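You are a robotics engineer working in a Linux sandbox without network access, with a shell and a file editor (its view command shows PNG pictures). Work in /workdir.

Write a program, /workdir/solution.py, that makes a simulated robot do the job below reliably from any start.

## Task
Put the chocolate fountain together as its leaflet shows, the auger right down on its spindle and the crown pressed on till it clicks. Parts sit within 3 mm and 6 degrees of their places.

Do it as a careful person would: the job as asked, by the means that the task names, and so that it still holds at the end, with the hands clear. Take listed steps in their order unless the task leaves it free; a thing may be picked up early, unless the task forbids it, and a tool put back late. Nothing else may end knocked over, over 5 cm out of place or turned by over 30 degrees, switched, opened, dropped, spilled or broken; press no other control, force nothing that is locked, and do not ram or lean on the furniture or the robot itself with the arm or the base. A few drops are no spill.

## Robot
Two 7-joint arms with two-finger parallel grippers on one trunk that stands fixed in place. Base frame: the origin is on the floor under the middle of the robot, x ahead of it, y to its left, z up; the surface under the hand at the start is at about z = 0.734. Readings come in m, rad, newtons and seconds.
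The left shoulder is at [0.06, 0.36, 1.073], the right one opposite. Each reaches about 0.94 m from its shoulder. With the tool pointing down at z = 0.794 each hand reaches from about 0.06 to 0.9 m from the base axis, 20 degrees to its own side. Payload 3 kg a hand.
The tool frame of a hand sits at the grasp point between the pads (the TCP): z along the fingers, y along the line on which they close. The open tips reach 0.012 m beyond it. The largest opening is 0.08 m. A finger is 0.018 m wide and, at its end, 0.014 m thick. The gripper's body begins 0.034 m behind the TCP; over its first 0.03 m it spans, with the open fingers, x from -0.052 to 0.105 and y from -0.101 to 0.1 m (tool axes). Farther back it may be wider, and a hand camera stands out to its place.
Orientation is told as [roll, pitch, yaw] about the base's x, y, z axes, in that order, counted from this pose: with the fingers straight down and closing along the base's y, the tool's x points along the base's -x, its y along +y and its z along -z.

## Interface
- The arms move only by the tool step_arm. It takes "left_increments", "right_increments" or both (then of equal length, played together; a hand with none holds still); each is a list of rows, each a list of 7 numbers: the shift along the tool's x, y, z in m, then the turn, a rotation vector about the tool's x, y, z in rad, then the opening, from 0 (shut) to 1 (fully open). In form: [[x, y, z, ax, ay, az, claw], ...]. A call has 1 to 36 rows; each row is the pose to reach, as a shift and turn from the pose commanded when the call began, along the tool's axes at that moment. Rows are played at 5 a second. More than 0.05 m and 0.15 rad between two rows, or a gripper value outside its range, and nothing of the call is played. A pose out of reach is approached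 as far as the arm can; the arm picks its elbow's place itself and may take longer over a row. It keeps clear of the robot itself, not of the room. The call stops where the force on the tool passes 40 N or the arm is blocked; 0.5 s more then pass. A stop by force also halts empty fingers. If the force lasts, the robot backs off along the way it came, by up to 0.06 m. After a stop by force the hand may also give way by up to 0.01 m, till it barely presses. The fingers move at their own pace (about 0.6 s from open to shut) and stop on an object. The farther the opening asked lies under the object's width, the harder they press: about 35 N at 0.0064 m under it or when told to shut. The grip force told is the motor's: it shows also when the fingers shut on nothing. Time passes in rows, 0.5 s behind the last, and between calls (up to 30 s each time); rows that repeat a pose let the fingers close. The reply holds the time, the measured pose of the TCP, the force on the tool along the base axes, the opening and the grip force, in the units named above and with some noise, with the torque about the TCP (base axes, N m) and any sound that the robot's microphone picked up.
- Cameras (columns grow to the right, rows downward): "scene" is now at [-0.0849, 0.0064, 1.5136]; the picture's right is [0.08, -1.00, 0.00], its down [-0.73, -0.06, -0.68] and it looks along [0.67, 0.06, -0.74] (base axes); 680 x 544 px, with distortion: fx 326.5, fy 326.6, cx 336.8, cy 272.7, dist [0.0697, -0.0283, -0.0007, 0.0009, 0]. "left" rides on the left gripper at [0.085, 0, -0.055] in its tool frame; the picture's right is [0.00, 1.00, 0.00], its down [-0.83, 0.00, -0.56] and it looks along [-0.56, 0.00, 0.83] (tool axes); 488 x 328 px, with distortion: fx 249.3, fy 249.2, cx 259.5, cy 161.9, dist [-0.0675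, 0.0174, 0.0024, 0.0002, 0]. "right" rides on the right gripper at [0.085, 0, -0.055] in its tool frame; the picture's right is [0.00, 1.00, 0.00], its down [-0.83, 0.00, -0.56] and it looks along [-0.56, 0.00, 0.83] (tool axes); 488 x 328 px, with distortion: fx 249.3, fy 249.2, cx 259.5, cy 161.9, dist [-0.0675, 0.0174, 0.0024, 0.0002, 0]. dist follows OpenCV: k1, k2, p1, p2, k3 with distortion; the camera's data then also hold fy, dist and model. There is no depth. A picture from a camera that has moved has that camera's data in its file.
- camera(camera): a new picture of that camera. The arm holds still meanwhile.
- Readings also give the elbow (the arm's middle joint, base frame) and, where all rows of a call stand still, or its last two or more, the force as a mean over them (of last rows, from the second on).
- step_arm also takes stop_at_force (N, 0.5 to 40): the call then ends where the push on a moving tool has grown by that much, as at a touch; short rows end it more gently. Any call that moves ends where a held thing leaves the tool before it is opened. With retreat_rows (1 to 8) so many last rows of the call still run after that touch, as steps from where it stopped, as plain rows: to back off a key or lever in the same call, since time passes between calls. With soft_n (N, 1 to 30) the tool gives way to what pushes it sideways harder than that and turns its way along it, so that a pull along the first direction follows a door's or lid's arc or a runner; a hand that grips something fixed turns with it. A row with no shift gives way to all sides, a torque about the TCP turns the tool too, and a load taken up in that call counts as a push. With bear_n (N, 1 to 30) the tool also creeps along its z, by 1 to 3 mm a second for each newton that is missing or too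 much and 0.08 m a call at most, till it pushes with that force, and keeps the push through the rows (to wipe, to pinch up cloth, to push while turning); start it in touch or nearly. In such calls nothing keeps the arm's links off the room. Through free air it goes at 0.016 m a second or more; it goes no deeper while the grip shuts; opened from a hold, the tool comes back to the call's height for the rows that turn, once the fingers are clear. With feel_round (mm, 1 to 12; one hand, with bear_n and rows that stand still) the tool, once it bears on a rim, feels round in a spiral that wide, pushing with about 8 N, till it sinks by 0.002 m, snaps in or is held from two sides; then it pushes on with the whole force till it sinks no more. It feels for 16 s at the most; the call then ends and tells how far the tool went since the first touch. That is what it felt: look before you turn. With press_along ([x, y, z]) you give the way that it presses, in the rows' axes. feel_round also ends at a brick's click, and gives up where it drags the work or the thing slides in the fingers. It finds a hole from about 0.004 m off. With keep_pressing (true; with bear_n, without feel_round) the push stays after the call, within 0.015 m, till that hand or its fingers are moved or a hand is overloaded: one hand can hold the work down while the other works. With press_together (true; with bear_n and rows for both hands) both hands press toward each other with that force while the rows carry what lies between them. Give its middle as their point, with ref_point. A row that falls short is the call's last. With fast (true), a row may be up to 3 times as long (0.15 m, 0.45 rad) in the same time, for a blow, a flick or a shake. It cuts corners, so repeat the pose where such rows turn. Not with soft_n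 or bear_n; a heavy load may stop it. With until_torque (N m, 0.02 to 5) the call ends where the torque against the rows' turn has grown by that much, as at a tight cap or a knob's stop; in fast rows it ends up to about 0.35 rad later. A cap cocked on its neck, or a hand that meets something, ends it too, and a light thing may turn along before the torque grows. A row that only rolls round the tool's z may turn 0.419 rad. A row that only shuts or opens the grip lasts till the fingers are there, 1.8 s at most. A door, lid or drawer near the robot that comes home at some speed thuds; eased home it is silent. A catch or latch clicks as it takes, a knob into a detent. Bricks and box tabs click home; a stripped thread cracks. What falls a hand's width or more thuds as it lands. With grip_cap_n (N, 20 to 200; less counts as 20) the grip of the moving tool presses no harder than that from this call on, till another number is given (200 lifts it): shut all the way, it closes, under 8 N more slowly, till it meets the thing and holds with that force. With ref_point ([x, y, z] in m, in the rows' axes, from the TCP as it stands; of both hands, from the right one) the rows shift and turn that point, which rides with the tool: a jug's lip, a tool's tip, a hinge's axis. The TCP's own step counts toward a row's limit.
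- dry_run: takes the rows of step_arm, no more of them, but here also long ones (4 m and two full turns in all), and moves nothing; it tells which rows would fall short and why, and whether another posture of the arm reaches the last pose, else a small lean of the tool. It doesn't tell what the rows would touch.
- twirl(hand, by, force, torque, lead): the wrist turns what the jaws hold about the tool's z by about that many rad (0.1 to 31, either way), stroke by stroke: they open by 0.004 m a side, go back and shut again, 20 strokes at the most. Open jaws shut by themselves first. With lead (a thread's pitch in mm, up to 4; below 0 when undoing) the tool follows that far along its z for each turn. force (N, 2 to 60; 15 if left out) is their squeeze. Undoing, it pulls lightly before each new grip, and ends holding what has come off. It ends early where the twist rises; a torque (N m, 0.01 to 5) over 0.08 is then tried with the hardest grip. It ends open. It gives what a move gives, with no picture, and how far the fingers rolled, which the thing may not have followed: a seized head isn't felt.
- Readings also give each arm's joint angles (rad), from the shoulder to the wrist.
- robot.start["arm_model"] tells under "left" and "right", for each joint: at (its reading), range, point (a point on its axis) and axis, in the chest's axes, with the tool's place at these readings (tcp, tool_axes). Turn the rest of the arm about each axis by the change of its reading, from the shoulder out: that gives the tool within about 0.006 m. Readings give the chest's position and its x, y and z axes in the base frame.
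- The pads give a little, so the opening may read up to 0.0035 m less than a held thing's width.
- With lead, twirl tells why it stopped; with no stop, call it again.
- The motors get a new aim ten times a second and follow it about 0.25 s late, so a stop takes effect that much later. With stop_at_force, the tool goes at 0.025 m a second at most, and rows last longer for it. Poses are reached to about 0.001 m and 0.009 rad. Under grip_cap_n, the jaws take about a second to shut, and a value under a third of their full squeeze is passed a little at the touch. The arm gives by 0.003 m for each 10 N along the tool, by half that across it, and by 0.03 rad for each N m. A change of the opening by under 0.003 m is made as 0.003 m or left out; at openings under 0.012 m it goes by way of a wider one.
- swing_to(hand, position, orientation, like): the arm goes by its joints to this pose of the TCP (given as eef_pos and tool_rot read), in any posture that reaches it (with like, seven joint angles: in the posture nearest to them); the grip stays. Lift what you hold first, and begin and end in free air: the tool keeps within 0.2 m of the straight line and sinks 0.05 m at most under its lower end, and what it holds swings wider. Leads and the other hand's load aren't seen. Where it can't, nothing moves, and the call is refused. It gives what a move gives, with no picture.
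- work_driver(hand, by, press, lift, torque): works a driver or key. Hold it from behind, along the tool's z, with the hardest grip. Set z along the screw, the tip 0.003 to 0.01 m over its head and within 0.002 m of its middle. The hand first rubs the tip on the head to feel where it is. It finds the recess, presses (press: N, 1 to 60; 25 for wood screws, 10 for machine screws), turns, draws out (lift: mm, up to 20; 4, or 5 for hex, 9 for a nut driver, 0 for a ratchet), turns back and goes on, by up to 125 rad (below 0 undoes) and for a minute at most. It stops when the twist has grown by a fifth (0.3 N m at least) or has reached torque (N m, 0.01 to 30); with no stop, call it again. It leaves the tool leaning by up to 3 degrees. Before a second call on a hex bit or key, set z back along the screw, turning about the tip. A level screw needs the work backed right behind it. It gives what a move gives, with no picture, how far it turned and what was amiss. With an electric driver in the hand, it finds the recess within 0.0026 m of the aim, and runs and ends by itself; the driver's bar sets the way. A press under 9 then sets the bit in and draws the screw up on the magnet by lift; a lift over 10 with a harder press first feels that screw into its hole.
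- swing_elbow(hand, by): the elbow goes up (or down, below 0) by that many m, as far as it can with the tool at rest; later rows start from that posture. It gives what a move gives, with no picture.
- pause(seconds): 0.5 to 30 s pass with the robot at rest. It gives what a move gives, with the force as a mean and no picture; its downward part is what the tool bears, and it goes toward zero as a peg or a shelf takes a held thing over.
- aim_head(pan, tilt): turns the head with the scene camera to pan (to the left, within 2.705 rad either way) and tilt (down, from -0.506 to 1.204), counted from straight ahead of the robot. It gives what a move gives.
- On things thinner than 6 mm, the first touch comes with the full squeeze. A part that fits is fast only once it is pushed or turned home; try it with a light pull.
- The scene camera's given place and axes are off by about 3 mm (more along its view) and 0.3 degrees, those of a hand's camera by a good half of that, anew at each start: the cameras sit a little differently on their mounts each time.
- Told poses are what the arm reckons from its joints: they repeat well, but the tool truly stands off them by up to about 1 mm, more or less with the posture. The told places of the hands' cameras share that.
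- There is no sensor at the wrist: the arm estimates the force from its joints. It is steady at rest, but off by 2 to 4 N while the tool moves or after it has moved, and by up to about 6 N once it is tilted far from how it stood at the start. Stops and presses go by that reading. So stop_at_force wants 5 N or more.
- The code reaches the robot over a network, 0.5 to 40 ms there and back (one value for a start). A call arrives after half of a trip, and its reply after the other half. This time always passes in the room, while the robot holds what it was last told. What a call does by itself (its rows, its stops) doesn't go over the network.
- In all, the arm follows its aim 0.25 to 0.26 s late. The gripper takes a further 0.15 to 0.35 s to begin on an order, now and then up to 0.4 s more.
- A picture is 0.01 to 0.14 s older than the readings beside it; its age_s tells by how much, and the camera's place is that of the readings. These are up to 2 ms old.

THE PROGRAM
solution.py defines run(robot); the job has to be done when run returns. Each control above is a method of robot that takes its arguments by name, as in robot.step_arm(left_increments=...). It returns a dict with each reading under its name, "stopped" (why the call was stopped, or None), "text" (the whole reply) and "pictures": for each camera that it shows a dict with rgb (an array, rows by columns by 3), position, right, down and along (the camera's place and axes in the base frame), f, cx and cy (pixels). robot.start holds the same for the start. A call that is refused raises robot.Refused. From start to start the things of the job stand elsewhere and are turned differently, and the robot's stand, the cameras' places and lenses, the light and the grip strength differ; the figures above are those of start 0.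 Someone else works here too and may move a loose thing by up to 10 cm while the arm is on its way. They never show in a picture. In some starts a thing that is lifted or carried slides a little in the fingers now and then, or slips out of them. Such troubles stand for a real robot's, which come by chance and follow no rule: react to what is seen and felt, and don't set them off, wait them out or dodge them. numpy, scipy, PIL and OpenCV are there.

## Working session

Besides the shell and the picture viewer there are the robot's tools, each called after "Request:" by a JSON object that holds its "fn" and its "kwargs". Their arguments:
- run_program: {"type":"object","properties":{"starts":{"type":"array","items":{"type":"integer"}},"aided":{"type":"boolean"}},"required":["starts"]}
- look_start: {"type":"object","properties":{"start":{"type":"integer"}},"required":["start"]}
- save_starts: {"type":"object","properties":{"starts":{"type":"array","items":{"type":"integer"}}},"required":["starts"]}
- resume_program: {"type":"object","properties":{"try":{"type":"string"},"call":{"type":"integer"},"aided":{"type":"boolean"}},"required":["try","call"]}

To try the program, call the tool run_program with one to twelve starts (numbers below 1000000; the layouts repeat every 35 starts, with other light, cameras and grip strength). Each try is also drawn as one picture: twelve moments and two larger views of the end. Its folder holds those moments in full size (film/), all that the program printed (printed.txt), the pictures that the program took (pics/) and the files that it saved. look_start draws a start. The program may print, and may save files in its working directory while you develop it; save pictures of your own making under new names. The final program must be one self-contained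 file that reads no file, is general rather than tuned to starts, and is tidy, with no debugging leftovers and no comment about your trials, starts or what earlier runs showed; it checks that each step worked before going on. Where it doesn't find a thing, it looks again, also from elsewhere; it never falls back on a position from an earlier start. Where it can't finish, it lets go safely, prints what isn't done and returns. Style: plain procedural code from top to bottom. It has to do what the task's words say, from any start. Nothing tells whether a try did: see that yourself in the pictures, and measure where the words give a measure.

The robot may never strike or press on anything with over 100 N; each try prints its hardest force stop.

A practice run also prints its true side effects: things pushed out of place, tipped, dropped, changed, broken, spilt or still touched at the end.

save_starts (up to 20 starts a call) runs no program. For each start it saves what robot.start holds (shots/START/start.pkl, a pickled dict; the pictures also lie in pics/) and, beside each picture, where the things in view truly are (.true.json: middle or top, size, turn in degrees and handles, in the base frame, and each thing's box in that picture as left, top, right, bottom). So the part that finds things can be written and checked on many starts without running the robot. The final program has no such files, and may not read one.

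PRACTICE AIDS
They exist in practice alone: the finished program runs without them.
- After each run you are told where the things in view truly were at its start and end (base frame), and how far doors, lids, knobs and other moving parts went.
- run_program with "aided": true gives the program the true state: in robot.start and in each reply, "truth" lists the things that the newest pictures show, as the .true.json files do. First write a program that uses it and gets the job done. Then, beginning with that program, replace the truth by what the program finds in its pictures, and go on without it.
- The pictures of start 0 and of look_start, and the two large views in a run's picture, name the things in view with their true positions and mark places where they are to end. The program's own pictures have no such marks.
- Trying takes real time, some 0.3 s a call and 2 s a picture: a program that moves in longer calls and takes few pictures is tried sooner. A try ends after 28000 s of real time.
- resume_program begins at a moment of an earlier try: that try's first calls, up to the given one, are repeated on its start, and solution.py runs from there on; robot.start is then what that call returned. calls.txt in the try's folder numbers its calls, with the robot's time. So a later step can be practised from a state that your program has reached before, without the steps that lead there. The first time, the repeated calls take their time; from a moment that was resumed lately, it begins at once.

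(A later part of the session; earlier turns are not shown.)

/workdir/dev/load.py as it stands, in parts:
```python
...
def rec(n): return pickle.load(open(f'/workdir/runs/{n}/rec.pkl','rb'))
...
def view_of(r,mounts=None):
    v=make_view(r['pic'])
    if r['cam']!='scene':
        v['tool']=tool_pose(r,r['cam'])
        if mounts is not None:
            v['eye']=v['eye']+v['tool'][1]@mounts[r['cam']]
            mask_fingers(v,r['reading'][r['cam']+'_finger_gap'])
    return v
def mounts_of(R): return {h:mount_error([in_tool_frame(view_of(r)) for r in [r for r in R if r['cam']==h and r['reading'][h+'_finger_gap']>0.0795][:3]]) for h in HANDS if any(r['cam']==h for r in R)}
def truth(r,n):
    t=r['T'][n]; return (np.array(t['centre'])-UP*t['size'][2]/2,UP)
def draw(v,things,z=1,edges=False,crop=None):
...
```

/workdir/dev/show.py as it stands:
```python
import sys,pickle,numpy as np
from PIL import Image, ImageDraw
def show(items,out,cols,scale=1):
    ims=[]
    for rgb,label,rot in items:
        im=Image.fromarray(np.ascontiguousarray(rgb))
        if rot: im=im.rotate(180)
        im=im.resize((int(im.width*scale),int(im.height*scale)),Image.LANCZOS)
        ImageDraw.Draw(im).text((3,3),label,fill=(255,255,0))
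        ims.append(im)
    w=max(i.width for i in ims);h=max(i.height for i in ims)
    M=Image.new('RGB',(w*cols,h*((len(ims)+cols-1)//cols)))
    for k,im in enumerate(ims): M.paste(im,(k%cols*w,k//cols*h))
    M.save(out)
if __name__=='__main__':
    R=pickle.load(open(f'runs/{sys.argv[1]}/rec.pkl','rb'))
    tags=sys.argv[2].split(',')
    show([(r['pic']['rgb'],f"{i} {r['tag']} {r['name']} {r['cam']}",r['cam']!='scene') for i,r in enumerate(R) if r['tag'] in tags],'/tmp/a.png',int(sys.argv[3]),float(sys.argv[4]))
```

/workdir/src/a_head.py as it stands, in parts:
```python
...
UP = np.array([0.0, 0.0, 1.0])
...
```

Request:
{"fn": "run_program", "kwargs": {"starts": [2,3,4,6,11,12,15,16,23,27], "aided": true}}

```text
start 2: the program ran to its end; ended at 345 s after 213 calls; force stops 0; side effects: none; picture: runs/012_start2/film.png
truly, at the start (base frame, m): fountain base middle [0.661, 0.083, 0.78], turned 60.0 degrees; fountain column middle [0.744, 0.315, 0.801], turned 98.0 degrees; fountain auger middle [0.46, -0.008, 0.824], turned -115.0 degrees; large fountain tier middle [0.894, 0.186, 0.75], turned -44.0 degrees; small fountain tier middle [0.543, -0.15, 0.748], turned 22.0 degrees; fountain crown middle [0.385, -0.074, 0.742], turned 178.0 degrees; auger stand middle [0.46, -0.008, 0.754], turned -115.0 degrees; fountain leaflet middle [0.839, -0.172, 0.864], turned -124.0 degrees
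truly, at the end (base frame, m): fountain base middle [0.661, 0.083, 0.78], turned 60.0 degrees; fountain column middle [0.661, 0.083, 0.867], turned 84.0 degrees; fountain auger middle [0.661, 0.083, 0.882], turned -65.0 degrees; large fountain tier middle [0.661, 0.082, 0.849], turned -120.0 degrees; small fountain tier middle [0.661, 0.083, 0.896], turned -38.0 degrees; fountain crown middle [0.661, 0.083, 0.936], turned -145.0 degrees
The fountain is put together.

start 3: the program ran to its end; ended at 263 s after 168 calls; force stops 0; side effects: none; picture: runs/012_start3/film.png
truly, at the start (base frame, m): fountain base middle [0.721, 0.205, 0.77], turned -138.0 degrees; fountain column middle [0.903, 0.126, 0.791], turned 17.0 degrees; fountain auger middle [0.561, 0.041, 0.814], turned -145.0 degrees; large fountain tier middle [0.872, 0.33, 0.74], turned 72.0 degrees; small fountain tier middle [0.671, -0.062, 0.738], turned 110.0 degrees; fountain crown middle [0.46, 0.019, 0.732], turned 41.0 degrees; auger stand middle [0.561, 0.041, 0.743], turned -145.0 degrees
truly, at the end (base frame, m): fountain base middle [0.721, 0.205, 0.77], turned -138.0 degrees; fountain column middle [0.722, 0.204, 0.857], turned 18.0 degrees; fountain auger middle [0.721, 0.205, 0.872], turned -131.0 degrees; large fountain tier middle [0.722, 0.204, 0.839], turned 15.0 degrees; small fountain tier middle [0.722, 0.204, 0.886], turned 150.0 degrees; fountain crown middle [0.722, 0.204, 0.926], turned 71.0 degrees
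The fountain is put together.

start 4: the program ran to its end; ended at 226 s after 144 calls; force stops 0; side effects: none; picture: runs/012_start4/film.png
truly, at the start (base frame, m): fountain base middle [0.756, 0.153, 0.778], turned -129.0 degrees; fountain column middle [0.787, 0.386, 0.799], turned 69.0 degrees; fountain auger middle [0.579, 0.176, 0.822], turned -132.0 degrees; large fountain tier middle [0.902, 0.328, 0.748], turned 121.0 degrees; small fountain tier middle [0.655, -0.061, 0.746], turned 115.0 degrees; fountain crown middle [0.509, 0.051, 0.74], turned -68.0 degrees; auger stand middle [0.579, 0.176, 0.752], turned -132.0 degrees
truly, at the end (base frame, m): fountain base middle [0.756, 0.153, 0.778], turned -129.0 degrees; fountain column middle [0.757, 0.153, 0.865], turned 54.0 degrees; fountain auger middle [0.756, 0.154, 0.88], turned -132.0 degrees; large fountain tier middle [0.757, 0.153, 0.847], turned 76.0 degrees; small fountain tier middle [0.757, 0.154, 0.894], turned 130.0 degrees; fountain crown middle [0.757, 0.153, 0.934], turned -53.0 degrees
The fountain is put together.

start 6: the program ran to its end; ended at 277 s after 176 calls; force stops 0; side effects: none; picture: runs/012_start6/film.png
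truly, at the start (base frame, m): fountain base middle [0.72, 0.035, 0.784], turned 147.0 degrees; fountain column middle [0.752, 0.314, 0.805], turned -17.0 degrees; fountain auger middle [0.555, 0.096, 0.828], turned -133.0 degrees; large fountain tier middle [0.9, 0.138, 0.754], turned 133.0 degrees; small fountain tier middle [0.523, -0.053, 0.752], turned 126.0 degrees; fountain crown middle [0.611, -0.104, 0.746], turned -140.0 degrees; auger stand middle [0.555, 0.096, 0.757], turned -133.0 degrees
truly, at the end (base frame, m): fountain base middle [0.72, 0.035, 0.784], turned 147.0 degrees; fountain column middle [0.72, 0.035, 0.871], turned -31.0 degrees; fountain auger middle [0.72, 0.035, 0.886], turned -137.0 degrees; large fountain tier middle [0.72, 0.035, 0.853], turned 134.0 degrees; small fountain tier middle [0.72, 0.035, 0.9], turned 96.0 degrees; fountain crown middle [0.72, 0.035, 0.94], turned -125.0 degrees
The fountain is put together.

start 11: the program ran to its end; ended at 264 s after 165 calls; force stops 0; side effects: none; picture: runs/012_start11/film.png
truly, at the start (base frame, m): fountain base middle [0.509, 0.097, 0.787], turned -104.0 degrees; fountain column middle [0.673, 0.138, 0.808], turned -154.0 degrees; fountain auger middle [0.486, -0.044, 0.831], turned -99.0 degrees; large fountain tier middle [0.657, 0.394, 0.757], turned -85.0 degrees; small fountain tier middle [0.641, -0.105, 0.755], turned -87.0 degrees; fountain crown middle [0.455, -0.127, 0.749], turned 180.0 degrees; auger stand middle [0.486, -0.044, 0.761], turned -99.0 degrees
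truly, at the end (base frame, m): fountain base middle [0.509, 0.097, 0.787], turned -104.0 degrees; fountain column middle [0.508, 0.097, 0.874], turned -168.0 degrees; fountain auger middle [0.509, 0.097, 0.889], turned -119.0 degrees; large fountain tier middle [0.508, 0.097, 0.856], turned -100.0 degrees; small fountain tier middle [0.508, 0.097, 0.903], turned -41.0 degrees; fountain crown middle [0.508, 0.097, 0.943], turned -165.0 degrees
The fountain is put together.

start 12: the program ran to its end; ended at 260 s after 155 calls; force stops 0; side effects: none; picture: runs/012_start12/film.png
truly, at the start (base frame, m): fountain base middle [0.746, 0.112, 0.781], turned -63.0 degrees; fountain column middle [0.586, 0.054, 0.802], turned 45.0 degrees; fountain auger middle [0.675, -0.079, 0.825], turned -88.0 degrees; large fountain tier middle [0.562, 0.231, 0.751], turned 43.0 degrees; small fountain tier middle [0.828, -0.042, 0.749], turned 37.0 degrees; fountain crown middle [0.761, -0.146, 0.743], turned 169.0 degrees; auger stand middle [0.675, -0.079, 0.754], turned -88.0 degrees
truly, at the end (base frame, m): fountain base middle [0.746, 0.112, 0.781], turned -63.0 degrees; fountain column middle [0.747, 0.112, 0.868], turned 45.0 degrees; fountain auger middle [0.746, 0.112, 0.883], turned -72.0 degrees; large fountain tier middle [0.747, 0.112, 0.85], turned 45.0 degrees; small fountain tier middle [0.747, 0.112, 0.897], turned 47.0 degrees; fountain crown middle [0.747, 0.112, 0.937], turned -178.0 degrees
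The fountain is put together.

start 15: the program ran to its end; ended at 231 s after 146 calls; force stops 0; side effects: none; picture: runs/012_start15/film.png
truly, at the start (base frame, m): fountain base middle [0.612, 0.175, 0.782], turned -39.0 degrees; fountain column middle [0.782, 0.081, 0.803], turned 156.0 degrees; fountain auger middle [0.505, 0.048, 0.826], turned -106.0 degrees; large fountain tier middle [0.834, 0.292, 0.752], turned 33.0 degrees; small fountain tier middle [0.692, -0.057, 0.75], turned -162.0 degrees; fountain crown middle [0.575, -0.013, 0.744], turned 30.0 degrees; fountain leaflet middle [0.916, -0.083, 0.866], turned -131.0 degrees; auger stand middle [0.505, 0.048, 0.756], turned -106.0 degrees
truly, at the end (base frame, m): fountain base middle [0.612, 0.175, 0.782], turned -39.0 degrees; fountain column middle [0.612, 0.175, 0.869], turned 156.0 degrees; fountain auger middle [0.612, 0.175, 0.884], turned -93.0 degrees; large fountain tier middle [0.612, 0.175, 0.851], turned -42.0 degrees; small fountain tier middle [0.612, 0.175, 0.898], turned -133.0 degrees; fountain crown middle [0.612, 0.175, 0.938], turned 45.0 degrees
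The fountain is put together.

start 16: the program ran to its end; ended at 286 s after 171 calls; force stops 0; side effects: none; picture: runs/012_start16/film.png
truly, at the start (base frame, m): fountain base middle [0.681, -0.107, 0.772], turned -60.0 degrees; fountain column middle [0.713, 0.11, 0.793], turned 132.0 degrees; fountain auger middle [0.472, -0.153, 0.816], turned -170.0 degrees; large fountain tier middle [0.866, -0.036, 0.742], turned -44.0 degrees; small fountain tier middle [0.549, -0.285, 0.74], turned 26.0 degrees; fountain crown middle [0.33, -0.122, 0.734], turned 139.0 degrees; fountain leaflet middle [0.789, -0.352, 0.856], turned -149.0 degrees; auger stand middle [0.472, -0.153, 0.745], turned -170.0 degrees
truly, at the end (base frame, m): fountain base middle [0.681, -0.107, 0.772], turned -60.0 degrees; fountain column middle [0.68, -0.107, 0.859], turned 117.0 degrees; fountain auger middle [0.681, -0.107, 0.874], turned -170.0 degrees; large fountain tier middle [0.68, -0.108, 0.841], turned -148.0 degrees; small fountain tier middle [0.681, -0.108, 0.888], turned 41.0 degrees; fountain crown middle [0.471, 0.009, 0.734], turned -103.0 degrees
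Not done: these parts are not on the fountain: crown

start 23: the program ran to its end; ended at 252 s after 154 calls; force stops 0; side effects: none; picture: runs/012_start23/film.png
truly, at the start (base frame, m): fountain base middle [0.709, 0.026, 0.771], turned 138.0 degrees; fountain column middle [0.604, 0.119, 0.792], turned -111.0 degrees; fountain auger middle [0.471, 0.033, 0.815], turned -141.0 degrees; large fountain tier middle [0.903, 0.177, 0.741], turned -126.0 degrees; small fountain tier middle [0.579, -0.176, 0.739], turned -133.0 degrees; fountain crown middle [0.548, -0.06, 0.733], turned 113.0 degrees; fountain leaflet middle [0.897, -0.156, 0.855], turned -147.0 degrees; auger stand middle [0.471, 0.033, 0.745], turned -141.0 degrees
truly, at the end (base frame, m): fountain base middle [0.709, 0.026, 0.771], turned 138.0 degrees; fountain column middle [0.708, 0.026, 0.858], turned -126.0 degrees; fountain auger middle [0.709, 0.026, 0.873], turned -145.0 degrees; large fountain tier middle [0.708, 0.026, 0.84], turned 171.0 degrees; small fountain tier middle [0.708, 0.026, 0.887], turned -118.0 degrees; fountain crown middle [0.708, 0.026, 0.927], turned 128.0 degrees
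The fountain is put together.

start 27: the program ran to its end; ended at 236 s after 148 calls; force stops 0; side effects: none; picture: runs/012_start27/film.png
truly, at the start (base frame, m): fountain base middle [0.693, 0.115, 0.779], turned -29.0 degrees; fountain column middle [0.759, 0.256, 0.8], turned -4.0 degrees; fountain auger middle [0.551, 0.021, 0.823], turned -106.0 degrees; large fountain tier middle [0.909, 0.244, 0.749], turned -50.0 degrees; small fountain tier middle [0.699, -0.15, 0.747], turned 160.0 degrees; fountain crown middle [0.569, -0.11, 0.741], turned -131.0 degrees; auger stand middle [0.551, 0.021, 0.752], turned -106.0 degrees
truly, at the end (base frame, m): fountain base middle [0.693, 0.115, 0.779], turned -29.0 degrees; fountain column middle [0.693, 0.114, 0.866], turned -19.0 degrees; fountain auger middle [0.693, 0.114, 0.881], turned -90.0 degrees; large fountain tier middle [0.692, 0.114, 0.848], turned -124.0 degrees; small fountain tier middle [0.692, 0.114, 0.895], turned 130.0 degrees; fountain crown middle [0.693, 0.114, 0.935], turned -117.0 degrees
The fountain is put together.
```

```bash
cd /workdir && python3 dev/an.py 012
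```

```text
012_start2
  STOP put_on carry row 8 (left hand): the held thing left the tool; [0.7, 1.0, -3.3] [0.1, -1.7, -1.0]
  !carry large tier False h 67.0 F [0.7, 1.0, -3.3] gap 0.0
  !locate large tier True
  fit look_at_held large tier (1.5, 1, 0) m 0.25 d [ 0.94 -0.81 0. ] tilt 0.5 err [ 0.58 -0.39 6.55] tt 3
  fit look_at_held large tier (6, 1, 16) m 0.60 d [ 1.05 1.22 -6.78] tilt 2.4 err [ 0.04 0.94 -0.25] tt 3
  REFUSED swing_to swing it found no way there; nothing moved
  !swing reach_for
  !locate small tier True
  STOP put_on carry row 5 (left hand): the held thing left the tool; [1.7, 1.0, -1.5] [-0.6, -1.0, -1.4]
  !carry crown False h 62.6 F [1.7, 1.0, -1.5] gap 0.0325
  !locate crown True
012_start3
  STOP lift_to move_to row 7 (left hand): the held thing left the tool; [1.1, 2.1, -0.4] [1.2, 1.7, -2.1]
  !locate column True
  fit reach_for auger (7, 7, 5) m 0.47 d [ 0.29 -0.6 1.26] err [ 0.2 -2.2 2.78] tt 0
  fit reach_for auger (2, 2, 2) m 0.46 d [-0. 0. 0.02] err [ 0.2 -2.2 2.79] tt 0
  fit look_at_held large tier (1.5, 1, 0) m 0.15 d [-0.61 0.85 0. ] tilt 0.7 err [-0.6 -0.12 7.78] tt 1
  fit look_at_held large tier (6, 1, 16) m 0.47 d [ 0.76 1.03 -7.26] tilt 1.2 err [ 0.43 -0.5 0.51] tt 1
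012_start4
  fit reach_for auger (7, 7, 5) m 0.52 d [ 2.82 -2.5 3.34] err [ 3.15 -0.81 3.81] tt 0
  fit reach_for auger (2, 2, 2) m 0.52 d [ 0.02 -0. 0.03] err [ 3.17 -0.81 3.83] tt 0
  fit look_at_held auger (6, 1, 16) m 0.60 d [-1.58 0.77 -2.08] tilt 0.1 err [ 0.09 -0.74 -0.42] tt 0
012_start6
  PLAN bring_within_reach large tier NONE t 14.4
  fit look_at_held large tier (1.5, 1, 0) m 0.21 d [ 0.97 -0.41 0. ] tilt 0.3 err [ 1.74 -0.94 3.6 ] tt 2
  fit look_at_held large tier (6, 1, 16) m 0.51 d [-1.53 0.45 -4.11] tilt 2.3 err [-0.08 -0.22 -0.53] tt 2
  !set_aside large tier True
  !locate large tier True
012_start11
  fit reach_for small tier (3, 3, 3) m 0.03 d [ 0.48 0.06 -0.25] err [-72.43 49.8 -1.13] tt 0
  !locate small tier True
012_start12
  STOP hold_at move_to row 4 (left hand): the held thing left the tool; [-2.6, 1.1, 1.5] [1.1, -1.9, -1.2]
  !line_up column False h 95.8 F [-2.6, 1.1, 1.5] gap 0.0044
  fit locate column (3, 3, 0) m 0.39 d [-0.94 -0.03 0. ] err [ 0.26 -0.61 -2.56] tt 0
  !locate column True
  fit see_tower column (4, 4, 0) m 0.34 d [-0.16 -0.1 0. ] err [ 1.04 -0.68 -3.38] tt 0
  fit look_at_held large tier (1.5, 1, 0) m 0.22 d [1.68 0.63 0. ] tilt 0.5 err [2.14 1.31 5.84] tt 2
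  fit look_at_held large tier (6, 1, 16) m 0.53 d [-0.83 -0.76 -5.22] tilt 1.9 err [0.28 0.37 0.61] tt 2
012_start15
  fit reach_for auger (7, 7, 5) m 0.57 d [-1.05 -2.79 4.15] err [-2.44 -1.81 4.35] tt 0
  fit reach_for auger (2, 2, 2) m 0.57 d [-0.07 -0.08 0.12] err [-2.51 -1.89 4.47] tt 0
  fit see_tower column (4, 4, 0) m 0.29 d [ 0.19 -0.49 0. ] err [-0.09 -0.03 0.02] tt 0
012_start16
  PLAN bring_within_reach large tier NONE t 22.2
  !set_aside large tier True
  !locate large tier True
  STOP put_on carry row 15 (right hand): the held thing left the tool [0.3, 0.6, 0.5] [-2.1, 1.8, 0.0]
  !carry crown False h 126.1 F [-2.1, 1.8, 0.0] gap 0.0378
  search crown x1 m 0.68 err [212. -41.27 0.07] tt 180
  search crown x37 m 0.86 tilt 69.0 err [205.75 -42.71 11.82] tt 180
  fit locate crown (3, 3, 0) m 0.87 d [-0.04 0.01 0. ] tilt 69.0 err [205.71 -42.7 11.82] tt 180
  !locate crown True
  PLAN assemble crown NONE t 273.3
  PLAN plan_setting_aside crown NONE t 273.3
  PLAN set_aside crown NONE t 273.3
012_start27
  fit reach_for auger (7, 7, 5) m 0.52 d [4.14 3.61 2.01] err [2.57 1.77 2.78] tt 0
  fit reach_for auger (2, 2, 2) m 0.52 d [ 0. -0.01 0.01] err [2.57 1.76 2.79] tt 0
```

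```bash
cd /workdir && tail -22 runs/012_start16/log.txt | cut -c1-140; cat > dev/q1.py <<'EOF'
from load import *
R=rec('012_start16'); M=mounts_of(R); r=R[-1]
t=truth(r,'crown'); false=(t[0]+np.array([.212,-.041,0]),UP)
show([(draw(view_of(r,M),[('crown',false),('crown',(t[0]+.022*UP,-UP))],z=.6),r['tag'],1) for r in R[-3:]],'/tmp/a.png',3,1)
EOF
python3 dev/q1.py; grep -B6 -A3 REFUSED runs/012_start2/log.txt | cut -c1-150
```

```text
    fit reach_for crown (3, 3, 3) m 0.56 d [ 0.45 -0.26  0.43] tilt 0.0 err [0.96 0.14 0.16] true tilt 0
    fit reach_for crown (2, 2, 2) m 0.54 d [-0.14  0.1  -0.09] tilt 0.0 err [0.82 0.24 0.07] true tilt 0
  reach_for crown True
  take crown True gap 0.0538 table err 0.1
    STOP put_on carry stopped in row 15 (right hand): the held thing left the tool  [0.3, 0.6, 0.5] [-2.1, 1.8, 0.0]
  !carry crown False h 126.1 F [-2.1, 1.8, 0.0] gap 0.0378
  !put_on crown False
   pic 34 right look_down_at
   pic 35 right look_down_at
    search crown x1 m 0.68 tilt 0.0 err [212.   -41.27   0.07] true tilt 180
    on_tower crown m 0.14 h 195.3 tilt 0.0 err [ 210.44 -116.57  195.34] true tilt 180
   pic 36 right look_down_at
    search crown x1 m 0.00 tilt 0.0 err [270.16  -1.53   0.07] true tilt 180
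    on_tower crown m 0.18 h 194.8 tilt 0.0 err [ 210.64 -116.27  194.89] true tilt 180
    search crown x37 m 0.86 tilt 69.0 err [205.75 -42.71  11.82] true tilt 180
    fit locate crown (3, 3, 0) m 0.87 d [-0.04  0.01  0.  ] tilt 69.0 err [205.71 -42.7   11.82] true tilt 180
  !locate crown True
PLAN assemble crown NONE t 273.3
PLAN plan_setting_aside crown NONE t 273.3
PLAN set_aside crown NONE t 273.3
  !set_aside crown False
  !assemble crown False
  put_on large tier True
   pic 24 left seen_on
    on_tower large tier m 0.76 h 98.8 tilt 0.0 err [ 0.66  1.01 -0.46] true tilt 0
  seen_on large tier True h 146.7 F [0.2, 0.9, -2.8] gap 0.08
  assemble large tier True
PLAN assemble small tier left lean -45 cost 0.3 [ 1.06  0.8  -0.08  0.94 -0.64  1.78 -1.11] t 179.9
    REFUSED swing_to swing it found no way there; nothing moved
  !swing reach_for
  !reach_for small tier False
  !take small tier False gap 0.08 table err -0.2
```

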